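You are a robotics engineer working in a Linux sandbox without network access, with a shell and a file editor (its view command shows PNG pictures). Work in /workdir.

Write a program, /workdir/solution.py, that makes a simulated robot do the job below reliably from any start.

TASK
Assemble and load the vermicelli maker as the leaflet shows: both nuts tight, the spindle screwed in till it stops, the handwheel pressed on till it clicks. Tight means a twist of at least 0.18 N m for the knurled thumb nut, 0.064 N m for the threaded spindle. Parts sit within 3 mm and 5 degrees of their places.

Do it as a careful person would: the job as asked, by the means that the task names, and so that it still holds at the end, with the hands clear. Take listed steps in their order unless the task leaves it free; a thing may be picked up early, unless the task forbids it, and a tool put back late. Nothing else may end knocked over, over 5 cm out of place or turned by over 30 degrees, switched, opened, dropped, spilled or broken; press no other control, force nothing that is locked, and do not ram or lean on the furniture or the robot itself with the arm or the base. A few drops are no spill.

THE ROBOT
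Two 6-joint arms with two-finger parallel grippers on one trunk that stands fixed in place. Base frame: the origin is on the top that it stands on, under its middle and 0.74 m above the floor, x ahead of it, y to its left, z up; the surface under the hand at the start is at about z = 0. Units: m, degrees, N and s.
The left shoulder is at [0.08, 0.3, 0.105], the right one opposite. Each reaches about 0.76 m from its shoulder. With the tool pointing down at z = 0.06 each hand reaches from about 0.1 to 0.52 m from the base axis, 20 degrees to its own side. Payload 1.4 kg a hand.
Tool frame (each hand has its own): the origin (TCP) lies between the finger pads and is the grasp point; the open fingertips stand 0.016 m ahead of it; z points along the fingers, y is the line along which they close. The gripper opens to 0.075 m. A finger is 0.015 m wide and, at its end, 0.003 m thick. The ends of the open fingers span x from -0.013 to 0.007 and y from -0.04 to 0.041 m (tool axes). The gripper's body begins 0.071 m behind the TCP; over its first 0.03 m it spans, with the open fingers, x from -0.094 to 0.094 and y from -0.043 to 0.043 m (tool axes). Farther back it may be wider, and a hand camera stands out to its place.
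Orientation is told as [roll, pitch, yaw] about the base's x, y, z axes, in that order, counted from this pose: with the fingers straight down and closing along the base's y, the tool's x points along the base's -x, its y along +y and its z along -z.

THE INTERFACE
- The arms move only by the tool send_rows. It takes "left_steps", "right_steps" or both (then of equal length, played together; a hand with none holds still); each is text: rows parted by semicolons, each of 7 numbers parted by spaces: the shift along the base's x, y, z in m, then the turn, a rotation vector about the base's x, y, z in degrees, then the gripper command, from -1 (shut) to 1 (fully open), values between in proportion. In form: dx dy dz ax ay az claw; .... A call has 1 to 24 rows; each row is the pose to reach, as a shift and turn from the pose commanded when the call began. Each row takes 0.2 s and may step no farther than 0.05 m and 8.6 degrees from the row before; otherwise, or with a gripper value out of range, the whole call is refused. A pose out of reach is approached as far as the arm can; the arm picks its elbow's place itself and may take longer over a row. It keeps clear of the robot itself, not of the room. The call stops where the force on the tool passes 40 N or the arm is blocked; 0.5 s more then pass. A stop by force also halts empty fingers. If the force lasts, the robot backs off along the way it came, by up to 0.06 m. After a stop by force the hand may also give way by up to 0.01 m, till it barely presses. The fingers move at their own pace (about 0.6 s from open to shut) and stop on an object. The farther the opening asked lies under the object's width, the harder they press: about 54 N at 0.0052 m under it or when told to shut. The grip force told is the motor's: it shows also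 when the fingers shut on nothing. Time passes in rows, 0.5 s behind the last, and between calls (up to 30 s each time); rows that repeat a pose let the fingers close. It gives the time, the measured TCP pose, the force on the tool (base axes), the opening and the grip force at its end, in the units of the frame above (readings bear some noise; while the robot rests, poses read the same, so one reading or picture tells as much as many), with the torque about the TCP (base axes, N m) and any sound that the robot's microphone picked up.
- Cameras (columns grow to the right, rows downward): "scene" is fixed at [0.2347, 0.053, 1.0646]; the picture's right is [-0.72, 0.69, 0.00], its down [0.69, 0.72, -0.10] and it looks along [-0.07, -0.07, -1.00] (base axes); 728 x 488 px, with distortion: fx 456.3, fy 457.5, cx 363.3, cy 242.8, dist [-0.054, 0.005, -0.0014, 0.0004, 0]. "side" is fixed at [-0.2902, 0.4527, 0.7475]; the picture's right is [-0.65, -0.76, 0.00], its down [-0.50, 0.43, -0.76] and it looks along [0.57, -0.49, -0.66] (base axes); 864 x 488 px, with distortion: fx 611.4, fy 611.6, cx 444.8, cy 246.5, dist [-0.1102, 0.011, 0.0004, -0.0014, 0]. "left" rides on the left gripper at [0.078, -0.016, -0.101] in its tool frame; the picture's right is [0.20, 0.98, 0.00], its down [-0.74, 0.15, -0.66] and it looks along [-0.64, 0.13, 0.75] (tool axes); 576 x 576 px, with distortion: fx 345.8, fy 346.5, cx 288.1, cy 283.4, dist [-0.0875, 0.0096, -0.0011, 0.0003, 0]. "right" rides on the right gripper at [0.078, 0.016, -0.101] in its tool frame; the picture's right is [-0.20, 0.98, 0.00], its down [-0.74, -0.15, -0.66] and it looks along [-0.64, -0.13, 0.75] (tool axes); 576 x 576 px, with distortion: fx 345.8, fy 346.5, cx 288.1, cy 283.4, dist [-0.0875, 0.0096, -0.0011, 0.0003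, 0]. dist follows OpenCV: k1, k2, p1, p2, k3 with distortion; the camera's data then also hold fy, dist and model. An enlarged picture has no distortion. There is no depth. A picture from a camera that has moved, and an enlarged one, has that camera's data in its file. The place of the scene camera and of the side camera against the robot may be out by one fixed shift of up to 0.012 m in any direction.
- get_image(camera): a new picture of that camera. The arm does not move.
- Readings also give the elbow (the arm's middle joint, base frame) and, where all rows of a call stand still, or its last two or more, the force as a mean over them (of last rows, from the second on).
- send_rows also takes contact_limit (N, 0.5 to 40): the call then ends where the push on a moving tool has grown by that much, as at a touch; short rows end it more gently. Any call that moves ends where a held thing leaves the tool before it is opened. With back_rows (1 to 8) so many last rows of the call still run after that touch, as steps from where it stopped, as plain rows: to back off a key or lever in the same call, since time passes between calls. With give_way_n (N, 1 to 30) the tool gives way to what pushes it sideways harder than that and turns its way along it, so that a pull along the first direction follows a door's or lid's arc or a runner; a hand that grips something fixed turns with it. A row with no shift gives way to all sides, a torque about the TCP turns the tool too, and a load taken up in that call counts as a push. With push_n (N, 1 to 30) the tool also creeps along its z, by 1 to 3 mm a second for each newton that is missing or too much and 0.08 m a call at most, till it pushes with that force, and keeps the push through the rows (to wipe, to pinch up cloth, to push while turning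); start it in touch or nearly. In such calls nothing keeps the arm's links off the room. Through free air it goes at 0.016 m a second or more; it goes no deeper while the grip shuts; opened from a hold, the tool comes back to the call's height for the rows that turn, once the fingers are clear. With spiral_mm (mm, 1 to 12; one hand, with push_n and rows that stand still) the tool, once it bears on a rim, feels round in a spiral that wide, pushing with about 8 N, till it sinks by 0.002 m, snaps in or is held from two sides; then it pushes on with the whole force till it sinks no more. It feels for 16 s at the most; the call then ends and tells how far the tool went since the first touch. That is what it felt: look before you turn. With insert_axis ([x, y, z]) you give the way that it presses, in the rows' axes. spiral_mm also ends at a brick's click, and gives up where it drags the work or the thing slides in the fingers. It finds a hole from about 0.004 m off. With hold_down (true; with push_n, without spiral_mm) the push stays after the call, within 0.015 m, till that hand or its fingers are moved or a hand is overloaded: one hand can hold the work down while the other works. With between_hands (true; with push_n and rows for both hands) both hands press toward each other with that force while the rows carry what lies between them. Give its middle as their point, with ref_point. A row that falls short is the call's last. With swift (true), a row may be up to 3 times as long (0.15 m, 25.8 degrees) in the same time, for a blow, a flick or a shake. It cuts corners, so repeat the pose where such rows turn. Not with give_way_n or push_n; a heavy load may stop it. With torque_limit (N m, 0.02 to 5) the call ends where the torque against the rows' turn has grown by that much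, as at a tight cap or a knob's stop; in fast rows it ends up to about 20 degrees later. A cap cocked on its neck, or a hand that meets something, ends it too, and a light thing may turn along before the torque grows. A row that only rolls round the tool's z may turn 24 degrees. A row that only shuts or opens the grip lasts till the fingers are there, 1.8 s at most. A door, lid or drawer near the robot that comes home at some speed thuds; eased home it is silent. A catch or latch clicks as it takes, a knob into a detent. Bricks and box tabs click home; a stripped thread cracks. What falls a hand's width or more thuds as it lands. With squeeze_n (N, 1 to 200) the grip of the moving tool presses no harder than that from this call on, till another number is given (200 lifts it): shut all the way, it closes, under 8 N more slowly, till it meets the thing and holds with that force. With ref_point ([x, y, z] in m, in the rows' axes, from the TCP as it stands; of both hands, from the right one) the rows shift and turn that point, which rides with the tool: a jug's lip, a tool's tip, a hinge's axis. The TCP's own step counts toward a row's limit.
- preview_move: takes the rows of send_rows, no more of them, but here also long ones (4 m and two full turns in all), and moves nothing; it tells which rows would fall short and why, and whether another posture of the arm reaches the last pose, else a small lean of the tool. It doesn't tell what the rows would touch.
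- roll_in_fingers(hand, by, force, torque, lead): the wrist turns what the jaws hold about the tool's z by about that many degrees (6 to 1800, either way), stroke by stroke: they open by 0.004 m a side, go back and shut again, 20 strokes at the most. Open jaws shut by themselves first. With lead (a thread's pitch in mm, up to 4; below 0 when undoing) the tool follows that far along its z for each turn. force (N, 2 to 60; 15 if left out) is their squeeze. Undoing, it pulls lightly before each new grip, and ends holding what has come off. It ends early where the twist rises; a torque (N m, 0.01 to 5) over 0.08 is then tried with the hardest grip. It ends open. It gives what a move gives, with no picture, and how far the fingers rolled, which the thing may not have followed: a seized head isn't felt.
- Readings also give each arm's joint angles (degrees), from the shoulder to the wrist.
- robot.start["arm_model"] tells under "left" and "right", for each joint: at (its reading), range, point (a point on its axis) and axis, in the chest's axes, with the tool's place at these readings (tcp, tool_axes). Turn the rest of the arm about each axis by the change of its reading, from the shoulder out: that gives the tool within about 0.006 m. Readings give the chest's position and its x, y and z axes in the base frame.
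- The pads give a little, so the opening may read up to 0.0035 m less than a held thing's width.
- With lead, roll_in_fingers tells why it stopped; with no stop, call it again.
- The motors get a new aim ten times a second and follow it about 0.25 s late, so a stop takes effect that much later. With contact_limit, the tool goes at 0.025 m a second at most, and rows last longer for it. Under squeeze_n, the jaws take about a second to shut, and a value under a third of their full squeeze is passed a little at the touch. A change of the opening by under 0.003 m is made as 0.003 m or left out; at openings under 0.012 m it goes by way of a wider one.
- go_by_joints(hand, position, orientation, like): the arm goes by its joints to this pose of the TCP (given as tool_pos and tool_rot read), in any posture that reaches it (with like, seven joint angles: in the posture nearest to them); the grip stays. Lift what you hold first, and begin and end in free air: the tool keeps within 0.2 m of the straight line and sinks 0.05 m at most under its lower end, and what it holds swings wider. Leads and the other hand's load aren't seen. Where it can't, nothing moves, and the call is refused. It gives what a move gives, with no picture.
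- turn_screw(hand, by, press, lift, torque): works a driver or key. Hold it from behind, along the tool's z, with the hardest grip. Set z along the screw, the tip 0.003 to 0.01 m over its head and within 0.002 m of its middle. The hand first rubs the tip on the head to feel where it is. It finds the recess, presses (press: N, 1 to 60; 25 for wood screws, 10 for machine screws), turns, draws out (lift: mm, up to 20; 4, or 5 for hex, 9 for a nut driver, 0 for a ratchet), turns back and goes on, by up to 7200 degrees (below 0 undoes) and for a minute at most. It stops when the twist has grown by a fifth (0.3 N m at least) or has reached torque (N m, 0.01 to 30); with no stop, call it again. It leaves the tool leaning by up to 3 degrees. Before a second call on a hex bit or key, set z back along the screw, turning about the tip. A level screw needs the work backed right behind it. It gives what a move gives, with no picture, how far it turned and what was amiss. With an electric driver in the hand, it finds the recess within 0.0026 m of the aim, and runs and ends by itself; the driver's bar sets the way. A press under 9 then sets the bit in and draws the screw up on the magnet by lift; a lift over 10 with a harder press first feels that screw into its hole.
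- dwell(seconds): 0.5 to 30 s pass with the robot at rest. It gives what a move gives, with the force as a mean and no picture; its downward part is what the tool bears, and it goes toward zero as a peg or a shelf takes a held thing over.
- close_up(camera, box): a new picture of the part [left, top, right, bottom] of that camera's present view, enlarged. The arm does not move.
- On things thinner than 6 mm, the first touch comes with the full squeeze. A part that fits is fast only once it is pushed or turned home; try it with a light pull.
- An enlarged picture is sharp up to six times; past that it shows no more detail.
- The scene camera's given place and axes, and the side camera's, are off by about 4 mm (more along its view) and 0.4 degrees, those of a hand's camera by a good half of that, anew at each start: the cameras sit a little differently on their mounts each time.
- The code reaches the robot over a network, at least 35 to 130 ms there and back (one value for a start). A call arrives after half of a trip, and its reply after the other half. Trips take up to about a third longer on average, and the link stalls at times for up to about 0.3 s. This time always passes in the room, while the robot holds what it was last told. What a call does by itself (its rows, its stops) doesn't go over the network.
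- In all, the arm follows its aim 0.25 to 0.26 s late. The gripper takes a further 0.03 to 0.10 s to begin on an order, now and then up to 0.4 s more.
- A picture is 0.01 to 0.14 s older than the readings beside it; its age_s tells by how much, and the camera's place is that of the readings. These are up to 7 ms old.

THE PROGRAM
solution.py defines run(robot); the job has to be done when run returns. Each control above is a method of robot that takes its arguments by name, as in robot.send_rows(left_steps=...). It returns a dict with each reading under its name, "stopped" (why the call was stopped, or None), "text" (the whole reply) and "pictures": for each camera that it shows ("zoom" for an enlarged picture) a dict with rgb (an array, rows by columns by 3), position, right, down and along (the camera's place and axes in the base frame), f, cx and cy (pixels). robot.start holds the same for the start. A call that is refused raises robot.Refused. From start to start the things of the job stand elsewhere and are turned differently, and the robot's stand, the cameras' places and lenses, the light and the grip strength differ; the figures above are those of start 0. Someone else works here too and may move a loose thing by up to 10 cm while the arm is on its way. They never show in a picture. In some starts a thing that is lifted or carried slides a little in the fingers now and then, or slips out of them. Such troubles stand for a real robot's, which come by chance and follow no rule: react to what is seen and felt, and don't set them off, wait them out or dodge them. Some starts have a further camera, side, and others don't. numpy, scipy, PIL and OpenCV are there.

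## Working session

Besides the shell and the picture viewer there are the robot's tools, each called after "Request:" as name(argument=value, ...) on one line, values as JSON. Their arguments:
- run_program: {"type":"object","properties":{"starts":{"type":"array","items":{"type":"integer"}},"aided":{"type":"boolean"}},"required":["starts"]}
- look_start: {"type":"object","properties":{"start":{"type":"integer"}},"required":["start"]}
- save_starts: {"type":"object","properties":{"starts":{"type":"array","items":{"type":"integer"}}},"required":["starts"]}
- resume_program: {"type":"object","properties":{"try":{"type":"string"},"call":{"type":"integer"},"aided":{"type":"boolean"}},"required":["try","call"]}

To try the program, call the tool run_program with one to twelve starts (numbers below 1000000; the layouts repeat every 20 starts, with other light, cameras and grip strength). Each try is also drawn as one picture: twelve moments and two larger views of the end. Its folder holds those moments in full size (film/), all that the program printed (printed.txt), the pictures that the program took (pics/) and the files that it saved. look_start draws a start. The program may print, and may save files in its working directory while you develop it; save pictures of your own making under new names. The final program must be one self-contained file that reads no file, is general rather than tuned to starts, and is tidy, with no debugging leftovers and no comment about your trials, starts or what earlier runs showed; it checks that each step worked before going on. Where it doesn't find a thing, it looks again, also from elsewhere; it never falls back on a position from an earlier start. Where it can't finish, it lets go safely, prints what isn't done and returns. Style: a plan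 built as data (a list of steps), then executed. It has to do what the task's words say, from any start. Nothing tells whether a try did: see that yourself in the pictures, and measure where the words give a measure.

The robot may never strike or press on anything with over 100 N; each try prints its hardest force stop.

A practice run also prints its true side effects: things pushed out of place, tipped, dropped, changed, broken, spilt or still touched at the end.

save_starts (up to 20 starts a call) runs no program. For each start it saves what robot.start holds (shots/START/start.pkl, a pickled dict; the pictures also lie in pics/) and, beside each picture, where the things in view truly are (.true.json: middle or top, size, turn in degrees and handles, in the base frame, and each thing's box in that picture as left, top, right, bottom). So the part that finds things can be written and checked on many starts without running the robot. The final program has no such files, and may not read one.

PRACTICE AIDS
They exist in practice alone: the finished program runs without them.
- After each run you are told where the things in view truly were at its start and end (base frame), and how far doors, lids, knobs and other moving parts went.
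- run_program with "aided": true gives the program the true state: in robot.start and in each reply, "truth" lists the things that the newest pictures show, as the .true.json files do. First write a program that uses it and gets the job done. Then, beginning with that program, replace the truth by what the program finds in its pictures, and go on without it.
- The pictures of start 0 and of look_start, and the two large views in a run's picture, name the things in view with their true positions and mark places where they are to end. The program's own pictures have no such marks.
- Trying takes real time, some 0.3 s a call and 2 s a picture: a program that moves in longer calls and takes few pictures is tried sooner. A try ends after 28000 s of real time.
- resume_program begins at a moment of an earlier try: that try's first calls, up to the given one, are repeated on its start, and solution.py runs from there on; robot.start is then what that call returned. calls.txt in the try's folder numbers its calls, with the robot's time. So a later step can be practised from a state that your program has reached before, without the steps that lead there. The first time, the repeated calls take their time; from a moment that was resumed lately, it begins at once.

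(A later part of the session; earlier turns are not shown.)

```bash
cd /workdir/work && cat p4_view.py p5_chain.py p6_arm.py
```

```text
# ---------------------------------------------------------------- pictures and model fitting

def camera_pose(picture):
    axes = np.array([picture["right"], picture["down"], picture["along"]], float).T
    return pose(picture["position"], Rotation.from_matrix(axes).as_matrix())


class View:
    """A picture without distortion, and where its camera stood."""

    def __init__(self, picture, place=None):
        self.T = camera_pose(picture) if place is None else place
        self.f, self.centre = float(picture["f"]), np.array([picture["cx"], picture["cy"]], float)
        self.rgb = np.ascontiguousarray(picture["rgb"], np.uint8)
        if picture.get("dist") is not None:
            lens = np.array([[self.f, 0, self.centre[0]], [0, picture.get("fy", self.f), self.centre[1]], [0, 0, 1]])
            ideal = lens.copy()
            ideal[1, 1] = self.f
            self.rgb = cv2.undistort(self.rgb, lens, np.array(picture["dist"], float), None, ideal)
        self.size = np.array(self.rgb.shape[1::-1])
        self.blurs = {}

    @property
    def eye(self):
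        return self.T[:3, 3]

    def project(self, points):
        local = apply(inv(self.T), np.atleast_2d(points))
        return self.centre + self.f * local[:, :2] / np.maximum(local[:, 2:], 1e-3), local[:, 2]

    def on_level(self, pixel, z):
        ray = self.T[:3, :3] @ np.append((np.asarray(pixel) - self.centre) / self.f, 1.0)
        return self.eye + ray * (z - self.eye[2]) / ray[2]

    def inside(self, pixels, margin=3):
        return np.all((pixels >= margin) & (pixels <= self.size - 1 - margin), axis=-1)

    def blurred(self, sigma):
        if sigma not in self.blurs:
            self.blurs[sigma] = cv2.GaussianBlur(self.rgb.astype(np.float32), (0, 0), sigma)
        return self.blurs[sigma]

    def sample(self, pixels, sigma=1.0):
        pixels = np.ascontiguousarray(pixels, np.float32)
        grid = pixels if pixels.ndim == 3 else pixels[None]
        values = cv2.remap(self.blurred(sigma), grid, None, cv2.INTER_LINEAR, borderMode=cv2.BORDER_REPLICATE)
        return values if pixels.ndim == 3 else values[0]


class Outline:
    """The visible edge points of a placed shape in one view: pixels, normals and how they move with the shape."""

    def __init__(self, shape, T, view, blockers=(), spacing=7.0):
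        eye = apply(inv(T), view.eye)
        points, ways = shape.edges(eye, max(spacing * np.linalg.norm(eye) / view.f, 0.0008))
        seen = ~shape.hides(points, eye, -0.0003)
        self.index = np.flatnonzero(seen)
        points, ways = apply(T, points[seen]), ways[seen] @ T[:3, :3].T
        pixels, depth = view.project(points)
        seen = view.inside(pixels) & (depth > 0.02)
        for other, place in blockers:
            back = inv(place)
            seen[seen] = ~other.hides(apply(back, points[seen]), apply(back, view.eye), 0.0003)
        self.index, self.points, self.pixels, depth = self.index[seen], points[seen], pixels[seen], depth[seen]
        along = view.project(self.points + 1e-4 * ways[seen])[0] - self.pixels
        along /= np.linalg.norm(along, axis=1, keepdims=True) + 1e-12
        self.normals = np.c_[-along[:, 1], along[:, 0]]
        slope = -np.sum(self.normals * (self.pixels - view.centre), axis=1)
        pull = (np.c_[view.f * self.normals, slope] / depth[:, None]) @ view.T[:3, :3].T
        self.jacobian = np.c_[pull, np.cross(self.points - T[:3, 3], pull)]
        self.view = view

    def profiles(self, reach, stride):
        """Edge strength across each point, at offsets from -reach to reach strides."""
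        steps = np.arange(-reach - 1, reach + 2) * stride
        across = self.pixels[:, None] + steps[None, :, None] * self.normals[:, None]
        along = 2.0 * stride * np.c_[self.normals[:, 1], -self.normals[:, 0]][:, None]
        colour = sum(self.view.sample(across + k * along, 0.9 * stride) for k in (-1, 0, 1)) / 3
        return np.linalg.norm(colour[:, 2:] - colour[:, :-2], axis=2)

    def match(self, reach, stride):
        """For each point the offset (pixels) to the likeliest edge, and how clear that edge is (0 to 1)."""
        strength = self.profiles(reach + 1, stride)
        before, here, after = strength[:, :-2], strength[:, 1:-1], strength[:, 2:]
        clear = np.where((here >= before) & (here > after), here ** 2 / (here ** 2 + 100.0), 0.0)
        steps = np.arange(-reach, reach + 1)
        best = np.argmax(clear * np.exp(-0.5 * (steps / (0.8 * reach)) ** 2), axis=1)
        row = np.arange(len(best))
        a, b, c = before[row, best], here[row, best], after[row, best]
        fine = np.clip(0.5 * (a - c) / np.minimum(a - 2 * b + c, -1e-6), -0.5, 0.5)
        return (steps[best] + fine) * stride, clear[row, best]

    def best_shift(self, radius):
        """The shift in pixels, within a radius, that lays the outline on the picture's edges."""
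        scale = max(radius / 20.0, 1.5)
        small = cv2.resize(self.view.rgb, None, fx=1 / scale, fy=1 / scale, interpolation=cv2.INTER_AREA)
        reach = int(np.ceil(radius / scale))
        maps = np.pad(edge_maps(small), ((0, 0), (reach + 1, reach + 1), (reach + 1, reach + 1)))
        total = np.zeros((2 * reach + 1, 2 * reach + 1), np.float32)
        cells = np.rint((self.pixels + 0.5) / scale - 0.5).astype(int) + 1
        for (u, v), k in zip(cells, direction_bins(self.normals)):
            total += maps[k, v:v + 2 * reach + 1, u:u + 2 * reach + 1]
        steps = np.arange(-reach, reach + 1)
        total *= 1 - 0.1 * (steps[:, None] ** 2 + steps ** 2) / reach ** 2
        v, u = np.unravel_index(np.argmax(total), total.shape)
        return np.array([steps[u], steps[v]]) * scale


def direction_bins(normals):
    return np.rint(np.arctan2(normals[:, 1], normals[:, 0]) / np.pi * 8).astype(int) % 8


def edge_maps(rgb):
    """For eight directions, how clearly (0 to 1) each pixel lies on an edge across that direction."""
    image = cv2.GaussianBlur(rgb.astype(np.float32), (0, 0), 0.7)
    gx, gy = cv2.Sobel(image, -1, 1, 0) / 4, cv2.Sobel(image, -1, 0, 1) / 4
    xx, xy, yy = (gx * gx).sum(axis=2), (gx * gy).sum(axis=2), (gy * gy).sum(axis=2)
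    maps = []
    for t in np.arange(8) * np.pi / 8:
        power = np.cos(t) ** 2 * xx + 2 * np.cos(t) * np.sin(t) * xy + np.sin(t) ** 2 * yy
        maps.append(power / (xx + yy + 200.0) * (power / (xx + yy + 1e-3)) ** 3)
    return np.array(maps, np.float32)


def stiffness(shift, turn, axes=None):
    """A prior on a pose from its spreads (m, degrees; one number or three along the given axes)."""
    axes = np.eye(3) if axes is None else axes[:3, :3]
    out = np.zeros((6, 6))
    out[:3, :3] = axes @ np.diag(np.ones(3) / np.square(shift)) @ axes.T
    out[3:, 3:] = axes @ np.diag(np.ones(3) / np.square(np.radians(turn))) @ axes.T
    return out


class Fit:
    """A fitted pose, with the share of the outline that lies on edges and the information that the fit holds."""

    def __init__(self, T, score, count, information):
        self.T, self.score, self.count, self.information = T, score, count, information


def fit(shape, guess, views, prior, blockers=(), search=0.0, coarse=3):
    """Lay a shape on the edges in the views, starting from a guess that may be off by search (m) across the view."""
    T = guess.copy()
    if search:
        first = Outline(shape, T, views[0], blockers)
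        if len(first.pixels) >= 10:
            depth = np.median(views[0].project(first.points)[1])
            shift = first.best_shift(search * views[0].f / depth) * depth / views[0].f
            T = shifted(T, views[0].T[:3, :2] @ shift)
    information, score, count = np.zeros((6, 6)), 0.0, 0
    for stride in [s for s in (4.0, 3.0, 2.0) if s <= coarse for _ in range(3)] + [1.0] * 4:
        outlines = [o for o in (Outline(shape, T, view, blockers) for view in views) if len(o.pixels)]
        count = sum(len(o.pixels) for o in outlines)
        if count < 10:
            return Fit(guess, 0.0, count, np.zeros((6, 6)))
        offset, clear = np.hstack([o.match(4, stride) for o in outlines])
        J = np.vstack([o.jacobian for o in outlines])
        away = np.r_[T[:3, 3] - guess[:3, 3], np.radians(rotvec(T[:3, :3] @ guess[:3, :3].T))]
        step = np.zeros(6)
        for width in (3.0, 2.0, 1.2, 1.0):
            weight = clear / (1 + ((offset - J @ step) / (width * stride)) ** 2) ** 2 / (2.0 * stride) ** 2
            information = J.T @ (weight[:, None] * J)
            step = np.linalg.solve(information + prior, J.T @ (weight * offset) - prior @ away)
        T = turned(shifted(T, step[:3]), np.degrees(step[3:]))
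        score = float(np.mean(clear * np.exp(-0.5 * ((offset - J @ step) / 1.3) ** 2)))
    return Fit(T, score, count, information)


def fit_in_depth(shape, guess, views, prior, blockers, eye, depths):
    """The best of several fits that begin nearer to and farther from an eye."""
    ray = unit(guess[:3, 3] - eye)
    rough = max((fit(shape, shifted(guess, depth * ray), views, prior, blockers) for depth in depths), key=lambda f: f.score)
    return fit(shape, rough.T, views, prior, blockers, coarse=2)


# ---------------------------------------------------------------- arm kinematics

class Chain:
    """The six joints of one arm (degrees), from the model that the robot tells at the start."""

    JOINTS = [0, 1, 3, 4, 5, 6]
    STIFFNESS = np.array([80.0, 80.0, 80.0, 10.0, 10.0, 10.0])

    def __init__(self, start, side):
        model = start["arm_model"][side]
        chest = pose(start["chest position"], np.array(start["chest axes"], float).T)
        self.rest = np.array(model["at"], float)[self.JOINTS]
        self.low, self.high = np.array(model["range"], float)[self.JOINTS].T
        self.points = apply(chest, np.array(model["point"])[self.JOINTS])
        self.axes = np.array([chest[:3, :3] @ unit(model["axis"][j]) for j in self.JOINTS])
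        self.tool = chest @ pose(model["tcp"], Rotation.from_matrix(np.array(model["tool_axes"]).T).as_matrix())
        self.base = self.points[0]

    def links(self, q):
        """The tool's pose, and each joint's point and axis."""
        R, t, points, axes = np.eye(3), np.zeros(3), [], []
        for point, axis, turn in zip(self.points, self.axes, q - self.rest):
            points.append(R @ point + t)
            axes.append(R @ axis)
            R = R @ rot(axis * turn)
            t = points[-1] - R @ point
        return pose(t, R) @ self.tool, np.array(points), np.array(axes)

    def forward(self, q):
        return self.links(q)[0]

    def jacobian(self, q):
        """The tool's pose, and its shift (m) and turn (degrees) per degree of each joint."""
        T, points, axes = self.links(q)
        return T, np.r_[np.radians(np.cross(axes, T[:3, 3] - points)).T, axes.T]

    def bearing(self, q, point, force, torque=(0, 0, 0)):
        """The aim that makes the soft joints, held at q, exert a force at a point and a torque."""
        _, points, axes = self.links(q)
        return q + np.degrees(np.sum((np.cross(point - points, force) + torque) * axes, axis=1) / self.STIFFNESS)

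    def solve(self, T, seed=None):
        """Joint angles for a tool pose, and whether they reach it."""
        if seed is None:
            wrist = apply(T, [-0.044, 0, -0.17]) - self.base
            seed = np.array([np.degrees(np.arctan2(wrist[1], wrist[0])) * np.sign(self.axes[0][2]), 10, 90, 60, 90, 0])
        q = np.array(seed, float)
        scale = np.array([300.0] * 3 + [1.0] * 3)
        for _ in range(25):
            now, J = self.jacobian(q)
            miss = scale * difference(T, now)
            if np.abs(miss).max() < 0.003:
                return q, True
            J = scale[:, None] * J
            step = np.linalg.solve(J.T @ J + 1e-3 * np.eye(6), J.T @ miss)
            q += step * min(1.0, 30 / np.abs(step).max())
        return q, False

    def margin(self, q):
        """How far (degrees) the joints stay from their ends and the elbow from being stretched or folded."""
        return float(min((q - self.low).min(), (self.high - q).min(), q[2] - 25, 155 - q[2]))

    def loads(self, q):
        """Roughly the torque (N m) that the arm's weight puts on each joint."""
        T, points, axes = self.links(q)
        centres = np.array([points[1], (points[1] + points[2]) / 2, (points[2] + points[3]) / 2, points[3], points[4],
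                            apply(T, [-0.04, 0, -0.11])])
        weights = 9.8 * np.array([0.0, 1.3, 1.0, 0.45, 0.4, 0.8])
        levers = np.array([weights[j:] @ (centres[j:] - points[j]) for j in range(6)])
        return np.sum(np.cross(levers, -UP) * axes, axis=1)


class Errors:
    """How the true tool differs from the read one: joint offsets, flex, play, the tool's seat and the arm's foot."""

    SPREAD = np.r_[[2.5] * 6, 0.01, 0.15, 0.3, 0.6, 0.6, 0.01, 0.01, 0.01, 0.01, 0.3, 0.3, 0.01,
                   [1.5] * 3, [0.4] * 3, 8.0, 8.0, 2.0, 0.5, 0.5, 0.5]

    def __init__(self, chain, values=None):
        self.chain = chain
        self.values = np.zeros(30) if values is None else values
        self.offset, self.flex, self.play, seat, foot = self.values.reshape(5, 6)
        self.seat = pose(seat[:3] / 1000, rot(seat[3:]))
        self.foot = turned(pose(foot[:3] / 1000), foot[3:], chain.base)

    def bend(self, loads):
        return self.offset + self.flex * loads + self.play * np.tanh(loads / 0.15)

    def true(self, q, loads=None):
        bend = self.bend(self.chain.loads(q) if loads is None else loads)
        return self.foot @ self.chain.forward(q + bend) @ self.seat

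    def joints(self, T, seed=None):
        """The joint readings at which the tool truly has this pose, and their distance from the joints' ends."""
        bent, found = self.chain.solve(inv(self.foot) @ T @ inv(self.seat), seed)
        if not found:
            return bent, -90.0
        q = bent - self.bend(self.chain.loads(bent - self.offset))
        return q, self.chain.margin(q)

    def fitted(self, sightings):
        """The errors that best explain pairs of joint readings and true tool poses."""
        loads = [self.chain.loads(q) for q, _ in sightings]
        scale = np.array([1400.0] * 3 + [5.0] * 3)

        def misses(values):
            errors = Errors(self.chain, values)
            return np.concatenate([scale * difference(T, errors.true(q, load)) for (q, T), load in zip(sightings, loads)]
                                  + [values / self.SPREAD])

        return Errors(self.chain, least_squares(misses, self.values, loss="soft_l1", max_nfev=20).x)


# ---------------------------------------------------------------- cameras and arms

class Trouble(Exception):
    """Something did not work out; the step may be tried again."""


class Eye:
    """One camera: T is where it is believed to be, stand where it last saw the stand."""

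    def __init__(self, robot, name):
        picture = robot.start["pictures"][name]
        self.robot, self.name, self.first = robot, name, View(picture)
        self.T, self.stand = self.first.T, None
        self.radial = np.zeros(2) if picture.get("dist") is None else np.array(picture["dist"][:2])

    def whole(self):
        return View(self.robot.get_image(camera=self.name)["pictures"][self.name], self.T)

    def zoom(self, points):
        """An enlarged picture that covers the points, as far as the camera sees them."""
        local = apply(inv(self.T), points)
        flat = np.clip(local[:, :2] / np.maximum(local[:, 2:], 0.02), -1.3, 1.3)
        r2 = np.sum(flat ** 2, axis=1, keepdims=True)
        pixels = self.first.centre + self.first.f * flat * (1 + self.radial[0] * r2 + self.radial[1] * r2 ** 2)
        size = self.first.size
        low, high = np.clip(pixels.min(axis=0), 0, size), np.clip(pixels.max(axis=0), 0, size)
        span = size * max(((high - low) / size).max(), 1 / 6)
        low = np.clip((low + high - span) / 2, 0, size - span)
        box = [int(v) for v in (*low, *(low + span))]
        return View(self.robot.close_up(camera=self.name, box=box)["pictures"]["zoom"], self.T)


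def around(centre, reach):
    """Points on a ball."""
    ways = box_corners((-1, -1, -1), (1, 1, 1)) / np.sqrt(3)
    return centre + reach * np.vstack([ways, np.eye(3), -np.eye(3)])


class Arm:
    """One arm. Its methods take and give true poses; the path is laid out in joint readings."""

    STICTION = np.array([0.4, 0.5, -0.5, 0.7, 0.6, 0.5])
    ROOMY = 0.028

    def __init__(self, cell, side):
        self.cell, self.side, self.mirror = cell, side, 1 if side == "right" else -1
        self.chain = Chain(cell.robot.start, side)
        self.errors = Errors(self.chain)
        self.eye = Eye(cell.robot, side)
        self.load, self.held, self.opening = None, None, FULL_OPENING
        self.mount = np.eye(4)
        self.update(cell.robot.start)
        self.aim = self.q
        self.calibrate_mount()
        self.update(cell.robot.start)

    def update(self, reading):
        angles = Rotation.from_euler("xyz", reading[self.side + "_tool_rot"], degrees=True)
        self.read = pose(reading[self.side + "_tool_pos"], angles.as_matrix() @ TOOL_DOWN)
        self.q = self.chain.solve(self.read, np.array(reading[self.side + "_joint angles"])[Chain.JOINTS])[0]
        self.T = self.errors.true(self.q)
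        self.eye.T = self.T @ self.mount
        self.gap = float(reading[self.side + "_finger_gap"])
        self.reading = reading

    def calibrate_mount(self):
        """Find where the camera truly sits from its view of the open fingertips."""
        view = self.eye.first
        self.mount = view.T = inv(self.read) @ view.T
        found = fit(fingertip_edges(), np.eye(4), [view], stiffness(0.003, 0.2), search=0.006)
        if found.score > 0.5 and self.gap > FULL_OPENING - 0.001:
            self.mount = inv(found.T) @ self.mount

    # ------------------------------------------------ the space that it takes up

    def body(self, q=None, with_camera=True):
        """Hand and links as placed shapes."""
        q = self.q if q is None else q
        joints = self.chain.links(q)[1]
        links = [(Shape().tube(-30, 1000 * np.linalg.norm(b - a) + 30, 38), upright(a, b - a))
                 for a, b in zip(joints[1:4], joints[2:5])]
        return [(hand_shape(round(self.gap * 1000), self.mirror, with_camera), self.errors.true(q))] + links

    def distances(self, q, obstacles, gap=None, spacing=10, loaded=True):
        """How far the points of hand, forearm and load are from the obstacles; fingertips may come nearer."""
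        T, joints = self.errors.true(q), self.chain.links(q)[1]
        hand = hand_skin(round((self.gap if gap is None else gap) * 1000), self.mirror, spacing)
        links = np.vstack([np.linspace(joints[2], joints[3], 10), np.linspace(joints[3], joints[4], 4)])
        links = (links[:, None] + around(0, 0.04)).reshape(-1, 3)
        points, allowance = [apply(T, hand), links], [0.006 * np.clip(1 + hand[:, 2] / 0.025, 0, 1), np.zeros(len(links))]
        if loaded and self.load:
            points.append(apply(T @ self.held, self.load.shape.edges(UP, 0.008)[0]))
            allowance.append(np.full(len(points[-1]), 0.003))
        spread = apply(T, hand_skin(75, self.mirror, spacing))
        own = np.minimum(from_segment(spread, joints[1], joints[2]) - 0.044,
                         from_segment(spread, joints[0] - 0.06 * UP, joints[0] + 0.02 * UP) - 0.058)
        return np.concatenate([obstacles.distance(np.vstack(points)) + np.concatenate(allowance), np.minimum(own, FAR)])

    def clearance(self, q, obstacles, **how):
        return float(self.distances(q, obstacles, **how).min())

    def reach(self, T, seed=None):
        """Joint readings for a true pose, or None."""
        q, margin = self.errors.joints(T, seed)
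        return q if margin > 3.0 else None

    # ------------------------------------------------ paths

    def paced(self, corners, pace):
        """Rows along a joint path; pace is the share of the greatest step, for all or for each leg."""
        rows = []
        for a, b, share in zip(corners, corners[1:], np.broadcast_to(pace, len(corners) - 1)):
            poses = [self.chain.forward(q) for q in np.linspace(a, b, 7)]
            steps = np.array([difference(n, m) for m, n in zip(poses, poses[1:])])
            need = 6 * max(np.linalg.norm(steps[:, :3], axis=1).max() / 0.04, np.linalg.norm(steps[:, 3:], axis=1).max() / 7.5)
            rows += list(np.linspace(a, b, int(need / share) + 2)[1:])
        return rows

    def line(self, goal, count=None, start=None):
        """Joint readings along the straight way to a true pose."""
        path = [self.aim if start is None else start]
        origin = self.errors.true(path[0])
        step = difference(goal, origin)
        count = count or int(max(np.linalg.norm(step[:3]) / 0.01, np.linalg.norm(step[3:]) / 4)) + 1
        for k in range(1, count + 1):
            q, margin = self.errors.joints(between(origin, goal, k / count), path[-1])
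            if margin < 1.5:
                raise Trouble(f"the {self.side} hand can't reach that far")
            path.append(q)
        return path[1:]

    def way_out(self, q, obstacles):
        """Short steps from a tight spot into free room."""
        path = [q]
        ways = [unit([np.cos(t), np.sin(t), 0.3]) for t in np.arange(8) * np.pi / 4] + [UP]
        while len(path) < 20 and self.clearance(path[-1], obstacles) < self.ROOMY:
            T = self.errors.true(path[-1])
            outward = np.cross(unit(np.append((T[:3, 3] - self.chain.base)[:2], 0)), UP)
            options = [self.errors.joints(turned(shifted(T, 0.012 * way), lean * outward), path[-1])
                       for way in ways for lean in (0, 3)]
            options = [n for n, margin in options if margin > min(3.0, self.chain.margin(path[-1]))]
            if not options:
                break
            path.append(min(options, key=lambda n: np.exp(-self.distances(n, obstacles) / 0.006).sum()))
        return path

    def route(self, goal, obstacles):
        """Rows that lead to the goal's joint readings, clear of the obstacles."""
        out, back = self.way_out(self.aim, obstacles), self.way_out(goal, obstacles)[::-1]
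        need = min(0.02, self.clearance(out[-1], obstacles) - 0.002, self.clearance(back[0], obstacles) - 0.002)
        lift, random = np.array([0, -10, 0, 3, 0, 0]), np.random.default_rng(0)
        middle = (out[-1] + back[0]) / 2
        detours = [[]] + [via for k in (1, 2, 3) for via in ([middle + k * lift], [out[-1] + k * lift, back[0] + k * lift])]
        detours += [[end + 2 * lift + random.normal(0, 12, 6) for end in (out[-1], back[0])] for _ in range(150)]
        for via in detours:
            corners = [out[-1], *via, back[0]]
            if all(self.chain.margin(q) > 3 for q in via) and all(
                    self.clearance(q, obstacles) > need for q in self.paced(corners, 0.5)):
                pace = [0.45] * (len(out) - 1) + [0.55 if self.load else 0.8] * (len(via) + 1) + [0.45] * (len(back) - 1)
                return self.paced(out + via + back, pace)
        raise Trouble(f"no free way for the {self.side} arm")

    # ------------------------------------------------ moving

    def run(self, path, openings=None, **options):
        """Play rows of joint readings. Gives whether they ran to their end."""
        openings = [self.opening] * len(path) if openings is None else openings
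        for first in range(0, len(path), 24):
            origin, part = self.chain.forward(self.aim), slice(first, first + 24)
            rows = [[*difference(self.chain.forward(q), origin), 2 * opening / FULL_OPENING - 1]
                    for q, opening in zip(path[part], openings[part])]
            text = ";".join(" ".join(f"{value:.5f}" for value in row) for row in rows)
            reply = self.cell.note(self.cell.robot.send_rows(**{self.side + "_steps": text}, **options))
            self.aim, self.opening = path[part][-1], openings[part][-1]
            if reply["stopped"] or "out of reach" in reply["text"]:
                self.aim = self.q
                return False
        return True

    def follow(self, path, **options):
        if not self.run(path, **options):
            raise Trouble(f"the {self.side} arm was stopped: {self.reading['stopped']}")

    def travel(self, goal):
        if np.abs(goal - self.aim).max() > 0.5:
            self.follow(self.route(goal, self.cell.obstacles(self)))

    def glide(self, goal):
        self.follow(self.line(goal))

    def trembling(self, path, first, last):
        """The path with a small to and fro in every joint, which keeps the joints from sticking."""
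        sizes = np.linspace(first, last, len(path))
        return [q + self.STICTION * size * (-1) ** k for k, (q, size) in enumerate(zip(path, sizes))] + [path[-1]]

    def ease(self, path, size=1.4):
        """Follow a short path slowly and come to rest at its end."""
        self.follow(self.trembling(path, size, size)[:-1] + self.trembling([path[-1]] * 7, size, 0.6)[len(path) % 2:])

    def pressing(self, path, force):
        """The path with aims that make the held part's foot, or the fingertips, press down with a force."""
        foot = self.held[:3, 3] if self.load else PAD
        return [self.chain.bearing(q, apply(self.chain.forward(q), foot), -f * UP)
                for q, f in zip(path, np.broadcast_to(force, len(path)))]

    def settle(self, goal, within=0.001):
        """Come to rest on a true pose in free air."""
        for _ in range(3):
            way = self.line(goal)
            self.follow(way + self.trembling([way[-1]] * 16, 1.9, 0.6))
            self.aim = self.aim + 0.7 * (self.q - self.aim)
            if np.linalg.norm(self.T[:3, 3] - goal[:3, 3]) < within:
                break

    def grip(self, opening, **options):
        self.follow([self.aim] * 2, openings=[opening] * 2, **options)
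```

```bash
cd /workdir/work && cat p7_cell.py p8_find.py p9_job.py
```

```text
# ---------------------------------------------------------------- the workplace

class Thing:
    def __init__(self, name, shape, T):
        self.name, self.shape, self.T = name, shape, T
        self.kind = name.split()[-1]

    @property
    def middle(self):
        return apply(self.T, (self.shape.low + self.shape.high) / 2)

    @property
    def radius(self):
        return float(np.max(self.shape.high - self.shape.low) / 2 * 1.2)


class Cell:
    """The robot and what is known of the things round it. Mounted parts are placed in the stand's frame."""

    def __init__(self, robot):
        self.robot = robot
        self.arms = [Arm(self, "left"), Arm(self, "right")]
        self.scene = Eye(robot, "scene")
        self.stand, self.mounted, self.loose, self.fixed = None, {}, {}, {}
        self.fixed["table"] = Thing("table", Shape().block((-900, -900, -100), (1200, 900, 0), edges=False), np.eye(4))
        self.fixed["mast"] = Thing("mast", Shape().tube(0, 600, 50), np.eye(4))

    def note(self, reading):
        for arm in self.arms:
            arm.update(reading)
        return reading

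    def other(self, arm):
        return self.arms[arm is self.arms[0]]

    def assembly(self, without=None):
        parts = [(part.shape, part.T) for part in self.mounted.values() if part is not without]
        return Group([(SHAPES["stand"], np.eye(4))] + parts)

    def things(self, without=()):
        placed = [(t.shape, t.T) for t in (*self.fixed.values(), *self.loose.values()) if t not in without]
        return placed + ([] if self.stand is None else [(self.assembly(), self.stand)])

    def obstacles(self, arm, without=(), with_arm=True):
        other = self.other(arm)
        load = [(other.load.shape, other.T @ other.held)] if other.load else []
        return Group(self.things(without) + (other.body() + load if with_arm else []))

    def hands(self, eye, without=None):
        """What of the robot and its loads can hide things from a camera."""
        loads = [(arm.load.shape, arm.T @ arm.held) for arm in self.arms if arm.load and arm.load is not without]
        return loads + [piece for arm in self.arms for piece in arm.body(with_camera=arm.eye is not eye)]

    def park(self, arm):
        arm.travel(arm.reach(pose([0.2, arm.chain.base[1], 0.25], leaning(0, 32))))

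    # ------------------------------------------------ looking

    def viewpoints(self, arm, target, distances, elevations, swings=range(-75, 76, 15)):
        """Reachable joint readings from which the arm's camera has the target in clear view."""
        home = heading(arm.chain.base - target)
        for distance, elevation, side, aside in itertools.product(distances, elevations, swings, (12, 24)):
            camera = target + distance * (rot([0, 0, home + side]) @ rot([0, -elevation, 0]))[:, 0]
            R = leaning(home + side + 180, 90 - elevation - aside)
            q = arm.reach(pose(camera - R @ arm.mount[:3, 3], R))
            if q is not None:
                yield q, camera

    def see_stand(self, eye, views, search=0.0, loose=(0.004, 0.5, 2.0)):
        """Fit the assembly in a camera's pictures, from where it was seen last."""
        shift, lean, turn = loose
        prior = stiffness(shift, (lean, lean, turn))
        blockers = self.hands(eye) + [(t.shape, t.T) for t in self.loose.values()]
        guess = self.stand if eye.stand is None else eye.stand
        found = fit(self.assembly(), guess, views, prior, blockers, search)
        if search:
            found = fit(self.assembly(), found.T, views, prior, blockers, coarse=2)
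        return found

    def stand_corners(self):
        height = max([0.165] + [corners_of(p.shape, p.T)[:, 2].max() for p in self.mounted.values()])
        return apply(self.stand, np.vstack([box_corners((-0.07, -0.095, 0), (0.07, 0.095, 0.01)),
                                            box_corners((-0.02, -0.08, 0.1), (0.02, 0.08, height + 0.01))]))

    def calibrate(self, arm):
        """Learn the arm's errors from its camera's views of the stand."""
        sightings, target = [], apply(self.stand, [0, 0, 0.07])
        for distance, elevation, side in ((0.33, 40, 0), (0.28, 50, -45), (0.24, 55, 0), (0.28, 50, 45), (0.3, 25, 45),
                                          (0.24, 35, 10), (0.3, 25, -40)):
            obstacles = self.obstacles(arm)
            options = self.viewpoints(arm, target, [distance], [elevation, elevation - 8], [side, 0.7 * side, 0.4 * side])
            q = next((q for q, _ in options if arm.clearance(q, obstacles) > 0.03), None)
            if q is None:
                continue
            arm.travel(q)
            arm.eye.stand = None
            rough = len(sightings) < 2
            view = arm.eye.whole() if rough else arm.eye.zoom(self.stand_corners())
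            found = self.see_stand(arm.eye, [view], 0.045 if rough else 0.012, (0.02, 4.0, 4.0))
            if found.score > 0.5:
                sightings.append((arm.q, self.stand @ inv(found.T) @ arm.T))
                arm.errors = arm.errors.fitted(sightings)
                arm.update(arm.reading)
        arm.eye.stand = None
        if len(sightings) < 3:
            raise Trouble(f"the {arm.side} camera did not see the stand")


# ---------------------------------------------------------------- finding things

def attitudes(kind):
    """Turns in which a loose part may be lying."""
    def tipped(by, count, period=360):
        return [rot([0, 0, k * period / count]) @ rot([by, 0, 0]) for k in range(count)]

    if kind == "crossbar":
        return tipped(0, 12, 180)
    ways = tipped(0, 1) + tipped(14, 6)
    if kind == "nut":
        ways += tipped(32, 8) + tipped(50, 8)
    if kind in ("dough", "barrel"):
        ways += tipped(90, 8, 180)
    return ways


def identify(kind, view, point, blockers):
    """The pose of a part near a point that fits a picture best."""
    shape, pixel, found = SHAPES[kind], view.project(point)[0][0], []
    middle = (shape.low + shape.high) / 2
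    for R in attitudes(kind):
        height = -((shape.edges(UP, 0.004)[0] - middle) @ R[2]).min()
        floor = 0.008 if R[2, 2] > 0.999 else 0.0
        guess = pose(view.on_level(pixel, floor + height) - R @ middle, R)
        found.append(fit(shape, guess, [view], stiffness((0.01, 0.01, 0.005), 10), blockers, search=0.008))
    return max(found, key=lambda f: f.score + 0.03 * (tilt(f.T) < 4))


TRUE = {"die": "die", "barrel": "press barrel", "dough": "dough", "piston": "piston", "crossbar": "crossbar", "nut": "nut", "spindle": "threaded spindle", "handwheel": "handwheel"}
def survey(cell):
    for arm in cell.arms: cell.park(arm)
    whole = cell.scene.whole(); truth = DBG['truth']; truth = truth['things'] if isinstance(truth, dict) else truth
    by = lambda n: [t for t in truth if t['name'].endswith(n)]
    if cell.stand is None:
        t = by('stand')[0]; cell.stand = pose([*t['centre'][:2], 0], rot([0, 0, t['yaw'] + 90]))
        view = cell.scene.zoom(cell.stand_corners())
        F = cell.see_stand(cell.scene, [view], 0.025, (0.02, 1.0, 3.0)); keep('stand', cell.assembly(), F.T, [view])
        cell.scene.T = cell.stand @ inv(F.T) @ cell.scene.T; log('scene', round(F.score, 2), dd(F.T, cell.stand))
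        y = cell.stand[1, 3] * 1000
        cell.fixed['wall'] = Thing('wall', Shape().block((-900, y + 585, 0), (1200, y + 900, 900), edges=False), np.eye(4))
        t = by('leaflet')[0]
        cell.fixed['leaflet'] = Thing('leaflet', Shape().hull([(x, y, z) for y in (-210, 210) for x, z in ((-97, 0), (97, 0), (97, 265))]), pose([*t['centre'][:2], 0], rot([0, 0, t['yaw'] + 90])))
        for n in ('barrel board', 'spindle board'):
            t = by(n)[0]; cell.fixed[n] = Thing(n, SHAPES['board'], pose([*t['centre'][:2], 0], rot([0, 0, t['yaw'] + 90])))
        for n in ('napkin', 't-shirt'):
            for t in by(n): cell.fixed[n] = Thing(n, Shape().hull([(1000 * c[0], 1000 * c[1], z) for c in t['corners'] for z in (0, 1000 * t['top_z'])]), np.eye(4))
        for side in (1, -1):
            v = cell.scene.zoom(apply(cell.stand, box_corners((-.14, side * .08, 0), (.29, side * .43, .05))))
    cell.loose = {}
    for kind, n in TRUE.items():
        for k, t in enumerate(by(n)):
            if np.linalg.norm(np.array(t['centre'][:2]) - cell.stand[:2, 3]) < .07: continue
            name = kind if kind != 'nut' else f'{k} nut'
            if kind == 'spindle':
                T = pose(np.array(t['centre']) - .047 * UP); cell.fixed['holder'] = Thing('holder', SHAPES['holder'], T)
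            else:
                view = cell.scene.zoom(around(np.array(t['centre']), .08 if kind == 'crossbar' else .05))
                F = identify(kind, view, np.array(t['centre']), cell.hands(cell.scene)); T = F.T; keep('id' + kind, SHAPES[kind], T, [view])
                log(name, round(F.score, 2), F.count, mm(Thing(name, SHAPES[kind], T).middle - t['centre']), 'tilt', round(tilt(T)), t['tilt'])
            cell.loose[name] = Thing(name, SHAPES[kind], T)


# ---------------------------------------------------------------- the job

@dataclass
class Step:
    """One picture of the leaflet. Places are in the stand's frame (m)."""
    part: str
    action: str
    place: tuple
    mouth: float
    onto: str = None
    above_rim: bool = False


PLAN = [
    Step("die", "lay", (0, 0, 0.050), mouth=0.056, above_rim=True),
    Step("barrel", "lay", (0, 0, 0.054), mouth=0.068, onto="die"),
    Step("dough", "lay", (0, 0, 0.054), mouth=0.122, onto="barrel", above_rim=True),
    Step("piston", "lay", (0, 0, 0.112), mouth=0.122, onto="barrel"),
    Step("crossbar", "lay", (0, 0, 0.141), mouth=0.163),
    Step("right nut", "screw", (0, -POST / 1000, 0.151), mouth=0.163),
    Step("left nut", "screw", (0, POST / 1000, 0.151), mouth=0.163),
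    Step("spindle", "screw", (0, 0, 0.135), mouth=0.157, onto="crossbar"),
    Step("handwheel", "press", (0, 0, 0.215), mouth=0.229, onto="spindle"),
]
HOVER = 0.005


class Worker:
    """Carries out one step with whichever arm suits it; the other arm watches."""

    def __init__(self, cell, step):
        self.cell, self.step = cell, step
        self.kind = step.part.split()[-1]
        self.shape, self.grip = SHAPES[self.kind], GRIPS[self.kind]
        self.arm = self.part = None

    @property
    def centre(self):
        """Where the opening for the part is, in the stand's frame."""
        under = self.cell.mounted.get(self.step.onto)
        if under is None:
            return np.array([*self.step.place[:2], self.step.mouth])
        axis = under.T[:3, 2] if self.step.onto != "crossbar" else UP
        return under.T[:3, 3] + axis * (self.step.mouth - under.T[2, 3]) / axis[2]

    def opening(self, more):
        return min(max(self.grip.width + more, 0.014), FULL_OPENING)

    # ------------------------------------------------ choosing how to hold it

    def lowest(self, held):
        """How deep the hand may carry the part."""
        if not self.step.above_rim:
            return self.step.place[2]
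        tips = apply(inv(held), box_corners((-0.007, 0, 0.016), (0.005, 0, 0.016)))[:, 2].min()
        return max(self.step.place[2], self.step.mouth - tips + 0.0015)

    def placings(self, arm, held):
        """For each turn of the part about its axis: how well the arm can put it in, and the tool's pose over the mouth."""
        obstacles = self.cell.obstacles(arm, without=[self.part], with_arm=False)
        for spin in (0, 180) if self.kind == "crossbar" else range(-180, 180, 10):
            high, low = (self.cell.stand @ pose([*self.centre[:2], z], rot([0, 0, spin])) @ inv(held)
                         for z in (self.step.mouth + HOVER, self.lowest(held)))
            if not -0.4 < np.dot(-high[:2, 0], unit(high[:2, 3] - arm.chain.base[:2])) + np.hypot(*high[:2, 2]):
                continue
            joints = [arm.reach(T) for T in (shifted(high, 0.012 * UP), low)]
            if all(q is not None for q in joints):
                room = min(arm.clearance(q, obstacles, gap=self.opening(0.008), spacing=6, loaded=False) for q in joints)
                yield min(room, 0.016) + self.comfort(arm, joints), spin, high

    @staticmethod
    def comfort(arm, joints):
        return 0.0002 * min(12, *(arm.chain.margin(q) for q in joints)) - 0.00002 * abs(joints[0][5])

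    def pickings(self, arm, lean, sideways):
        """For each way round the lying part: how well the arm can take it, and the tool's pose in the part's frame."""
        obstacles = self.cell.obstacles(arm, without=[self.part], with_arm=False)
        for spin in self.grip.spins:
            hold = self.grip.tool(spin, lean, sideways)
            tool = self.part.T @ hold
            if tool[2, 2] > -0.45:
                continue
            joints = [arm.reach(T) for T in (tool, tool @ pose([0, 0, -0.045]), shifted(tool, 0.035 * UP))]
            if all(q is not None for q in joints):
                room = min(arm.clearance(q, obstacles, gap=self.opening(0.022)) for q in joints[:2])
                yield min(room, 0.016) + self.comfort(arm, joints) - 0.004 * abs(tool[2, 1]), hold

    def choose_hold(self):
        """The arm and the hold that suit both the picking and the placing."""
        options = []
        for arm in sorted(self.cell.arms, key=lambda a: np.linalg.norm(a.chain.base - self.part.middle)):
            for lean, sideways in itertools.product(self.grip.leans, self.grip.sideways):
                picking = max(self.pickings(arm, lean, sideways), key=lambda o: o[0], default=None)
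                placing = picking and max(self.placings(arm, inv(picking[1])), key=lambda o: o[0], default=None)
                if placing:
                    options.append((min(picking[0], placing[0]) + 0.2 * (picking[0] + placing[0]), arm, picking[1]))
                    log('  hold', arm.side, lean, sideways, mm(picking[0]), mm(placing[0])) #dbg
            if options and max(o[0] for o in options) > 0.009:
                break
        if not options:
            raise Trouble(f"no way to take the {self.kind}")
        return max(options, key=lambda o: o[0])[1:]

    # ------------------------------------------------ picking

    def see_part(self, search):
        """Fit the lying part in a new picture of the working hand."""
        cell, part = self.cell, self.part
        view = self.arm.eye.zoom(around(part.middle, part.radius + search + 0.005))
        blockers = cell.hands(self.arm.eye) + [(t.shape, t.T) for t in cell.loose.values() if t is not part]
        if self.kind == "spindle" and "holder" in cell.fixed:
            shape = Group([(self.shape, np.eye(4)), (SHAPES["holder"], np.eye(4))])
        else:
            shape = self.shape
        prior = stiffness((0.005, 0.005, 0.003), 5.0)
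        found = fit(shape, part.T, [view], prior, blockers, search)
        found = fit(shape, found.T, [view], prior, blockers, coarse=2)
        log('  see', self.kind, round(found.score, 2), found.count, dd(found.T, part.T), 'z', mm(found.T[2, 3]), 'tilt', round(tilt(found.T), 1)); keep('see' + self.kind, shape, found.T, [view], blockers) #dbg
        if found.score < 0.4:
            raise Trouble(f"the {self.kind} is not where it was")
        part.T = found.T

    def pick(self):
        cell = self.cell
        self.part = min((t for t in cell.loose.values() if t.kind == self.kind), key=lambda t: tilt(t.T))
        arm, hold = self.choose_hold()
        self.arm = arm
        cell.park(cell.other(arm))
        arm.grip(self.opening(0.022))
        over = [arm.reach(self.part.T @ hold @ pose([0, 0, -back])) for back in (0.1, 0.08, 0.06, 0.045)]
        arm.travel(next(q for q in over if q is not None))
        self.see_part(0.015)
        arm.glide(self.part.T @ hold @ pose([0, 0, -0.035]))
        self.see_part(0.004)
        tool = self.part.T @ hold
        arm.settle(tool @ pose([0, 0, -0.025]), within=0.002)
        arm.ease(arm.line(tool, 14))
        log('  at grip', dd(arm.T, tool)) #dbg
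        arm.held = inv(arm.T) @ self.part.T
        arm.grip(0.0, squeeze_n=self.grip.squeeze)
        arm.follow([arm.aim] * 3)
        log('  gap', mm(arm.gap), arm.reading[arm.side + '_grasp_force'], dd(arm.T, tool)) #dbg
        if not -0.25 * self.grip.width - 0.001 < arm.gap - self.grip.width < 0.004:
            arm.grip(self.opening(0.022))
            arm.glide(tool @ pose([0, 0, -0.04]))
            raise Trouble(f"the fingers missed the {self.kind}")
        arm.load, arm.held = cell.loose.pop(self.part.name), inv(hold)
        arm.follow(arm.line(shifted(tool, self.grip.lift * self.part.T[:3, 2] if self.kind == "spindle" else self.grip.lift * UP), 8))
        self.see_load()

    def see_load(self):
        """Fit the held part in the picture of its own hand."""
        arm = self.arm
        T = arm.T @ arm.held
        view = arm.eye.zoom(around(apply(T, (self.shape.low + self.shape.high) / 2), self.part.radius + 0.008))
        blockers = self.cell.hands(arm.eye, without=arm.load)
        prior = stiffness((0.003, 0.001, 0.003), (2.0, 8.0, 2.0), arm.T)
        found = fit_in_depth(self.shape, T, [view], prior, blockers, view.eye, (-0.005, 0, 0.005))
        log('  load', self.kind, round(found.score, 2), found.count, dd(inv(arm.T) @ found.T, arm.held), 'gap', mm(arm.gap)); keep('load' + self.kind, self.shape, found.T, [view], blockers) #dbg
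        if found.score > 0.4:
            arm.held = inv(arm.T) @ found.T

    # ------------------------------------------------ placing

    def post_watcher(self, joints):
        """Bring the other hand's camera to where it sees the mouth from another side, clear of these postures."""
        cell, arm, watcher = self.cell, self.arm, self.cell.other(self.arm)
        target = apply(cell.stand, self.centre)
        worker = Group([piece for q in joints for piece in arm.body(q)])
        obstacles = Group(cell.things() + [(worker, np.eye(4))])
        hiding = Group(cell.things() + arm.body(joints[0]))
        wanted = apply(arm.errors.true(joints[0]) @ arm.held, self.shape.edges(UP, 0.008)[0])
        own_ray = apply(arm.errors.true(joints[0]), arm.mount[:3, 3]) - target

        def worth(option):
            q, camera = option
            apart = np.sin(np.radians(angle((camera - target) * (1, 1, 0), own_ray * (1, 1, 0))))
            return (1 - hiding.hides(wanted, camera, 0.001).mean() + 0.6 * apart - np.linalg.norm(camera - target)
                    + 10 * self.comfort(watcher, [q]))

        options = sorted(cell.viewpoints(watcher, target, (0.27, 0.32, 0.37), (20, 32)), key=worth, reverse=True)
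        q = next((q for q, _ in options if watcher.clearance(q, obstacles) > 0.03), None)
        if q is None:
            raise Trouble("no place to watch from")
        watcher.grip(FULL_OPENING)
        watcher.travel(q)
        watcher.eye.stand = None

    def sight(self, wide=False):
        """Measure with both hand cameras where the part is in the stand's frame."""
        cell, arm = self.cell, self.arm
        views, eyes = [], (cell.other(arm).eye, arm.eye)
        for eye in eyes:
            if wide:
                view = eye.zoom(cell.stand_corners())
                found = cell.see_stand(eye, [view], 0.012)
                log('  wide', eye.name, round(found.score, 2), found.count, dd(found.T, cell.stand)); keep('wide' + eye.name, cell.assembly(), found.T, [view], cell.hands(eye)) #dbg
                if found.score < 0.4:
                    raise Trouble("the stand is not where it was")
                eye.stand = found.T
            seen = cell.stand if eye.stand is None else eye.stand
            middle = self.centre + [0, 0, 0.25 * self.shape.high[2]]
            view = eye.zoom(around(apply(seen, middle), max(0.045, self.part.radius + 0.012)))
            found = cell.see_stand(eye, [view], loose=(0.001, 0.15, 0.3))
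            log('  near', eye.name, round(found.score, 2), found.count, dd(found.T, seen)); keep('near' + eye.name, cell.assembly(), found.T, [view], cell.hands(eye)) #dbg
            eye.stand = found.T
            view.T = inv(found.T) @ view.T
            views.append(view)
        cell.stand = arm.eye.stand
        back = inv(cell.stand)
        blockers = [(cell.assembly(without=self.part), np.eye(4)), (hand_shape(round(arm.gap * 1000), arm.mirror, False), back @ arm.T)]
        guess = back @ arm.T @ arm.held if arm.load else self.part.T
        depths = (-0.008, -0.004, 0, 0.004, 0.008) if wide else (0,)
        found = fit_in_depth(self.shape, guess, views, stiffness(0.003, 4.0), blockers, views[1].eye, depths)
        log('  part', round(found.score, 2), found.count, dd(found.T, guess), 'at', mm(found.T[:3, 3] - self.centre), 'tilt', round(tilt(found.T), 1)); keep('part' + self.kind, self.shape, found.T, views, blockers) #dbg
        if arm.load:
            arm.held = inv(arm.T) @ cell.stand @ found.T
        return found

    def tool_for(self, height):
        """The tool's pose that has the held part upright over the mouth, its foot at this height."""
        arm, stand = self.arm, self.cell.stand
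        T = levelled(inv(stand) @ arm.T @ arm.held, [*self.centre[:2], height])
        if self.kind == "crossbar":
            T = turned(T, [0, 0, -wrap(heading(T[:3, 0]), 180)])
        return stand @ T @ inv(arm.held)

    def line_up(self, wide):
        """Hover the part just over the mouth, by sight."""
        for attempt in range(3):
            T = self.sight(wide and not attempt).T
            off = np.linalg.norm(T[:2, 3] - self.centre[:2])
            if off < 0.001 and tilt(T) < 1.0 and T[2, 3] < self.step.mouth + HOVER + 0.002:
                break
            self.arm.settle(self.tool_for(self.step.mouth + HOVER))

    def bring(self, postures=()):
        cell, arm = self.cell, self.arm
        _, _, hover = max(self.placings(arm, arm.held), key=lambda o: o[0])
        q = arm.reach(shifted(hover, 0.008 * UP))
        self.post_watcher([q, *postures])
        arm.travel(q)
        self.line_up(True)

    def lower(self, height, force=0.0):
        arm = self.arm
        goal = self.tool_for(height)
        count = int(np.clip(np.linalg.norm(goal[:3, 3] - arm.T[:3, 3]) / 0.0012, 6, 16))
        arm.ease(arm.pressing(arm.line(goal, count, arm.q), force))
        log('  lowered', dd(arm.T, goal), arm.reading[arm.side + '_ft_force']) #dbg

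    def feel(self, radius, force):
        """Rub the part lightly round the mouth, in a spiral out and in again."""
        arm = self.arm
        goal, path = self.tool_for(self.step.mouth - 0.001), [arm.q]
        for share in np.linspace(0, 1, 38):
            offset = radius * np.sin(np.pi * share) * rot([0, 0, 1080 * share])[:, 0]
            path += arm.line(shifted(goal, offset), 1, path[-1])
        arm.ease(arm.pressing(path[1:], force))
        log('  felt', dd(arm.T, goal), arm.reading[arm.side + '_ft_force']) #dbg

    @property
    def height(self):
        """How high the held part's foot is in the stand's frame, by the arm's readings."""
        return (inv(self.cell.stand) @ self.arm.T @ self.arm.held)[2, 3]

    def let_go(self):
        cell, arm = self.cell, self.arm
        arm.ease([arm.q] * 2, 1.0)
        self.part.T = inv(cell.stand) @ arm.T @ arm.held
        arm.grip(self.opening(0.008))
        arm.load = None
        arm.follow(arm.line(arm.errors.true(arm.aim) @ pose([0, 0, -0.02]), 5))

    def lay(self):
        arm, step = self.arm, self.step
        for attempt in range(4):
            self.lower(step.mouth - 0.004)
            if self.height > step.mouth - 0.003:
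                self.feel(0.002 + 0.001 * attempt, 2.0)
            if self.sight().T[2, 3] < step.mouth - 0.002:
                break
            arm.settle(self.tool_for(step.mouth + HOVER))
            self.line_up(False)
        else:
            raise Trouble(f"the {self.kind} does not go in")
        self.lower(self.lowest(arm.held), 0.0 if step.above_rim else 1.5)
        self.sight()
        self.let_go()
        self.part.T[2, 3] = step.place[2]
        self.cell.mounted[step.part] = self.part
        self.part.T = self.sight().T


class Strokes:
    """Turns a part on its thread, stroke by stroke, with the hand swinging about the thread's axis."""

    def __init__(self, worker):
        self.worker, self.arm, self.cell = worker, worker.arm, worker.cell
        self.open = worker.opening(0.011)
        obstacles = self.cell.obstacles(self.arm, without=[worker.part], with_arm=False)
        options = []
        for lean in worker.grip.turning:
            self.hold, run = worker.grip.tool(0, lean, 0), []
            home = heading(apply(inv(self.cell.stand), self.arm.chain.base) - worker.centre) + 180
            for spin in home + np.arange(-110, 111, 5):
                joints = [self.arm.errors.joints(self.tool(spin, z)) for z in (worker.step.place[2], worker.step.mouth - 0.003)]
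                free = all(margin > 5 for _, margin in joints) and self.arm.clearance(
                    joints[0][0], obstacles, gap=self.open, loaded=False) > 0.006
                run = run + [spin] if free else []
                if run:
                    options.append((run[-1] - run[0] - 0.3 * lean, self.hold, run[-1], run[0]))
        if not options or max(o[0] for o in options) < 20:
            raise Trouble(f"no room to turn the {worker.kind}")
        _, self.hold, self.first, self.last = max(options, key=lambda o: o[0])

    def tool(self, spin, height):
        return self.cell.stand @ pose([*self.worker.centre[:2], height], rot([0, 0, spin])) @ self.hold

    def arc(self, spins, heights, stride):
        """Rows from one turn and height to another."""
        count, rows = int(abs(spins[1] - spins[0]) / stride) + 2, [self.arm.q]
        for spin, height in zip(np.linspace(*spins, count), np.linspace(*heights, count)):
            rows.append(self.arm.errors.joints(self.tool(spin, height), rows[-1])[0])
        return rows[1:]


def raise_arms(cell):
    for arm in cell.arms:
        arm.glide(pose([0.36, arm.chain.base[1], 0.2], leaning(0, 25)))
```

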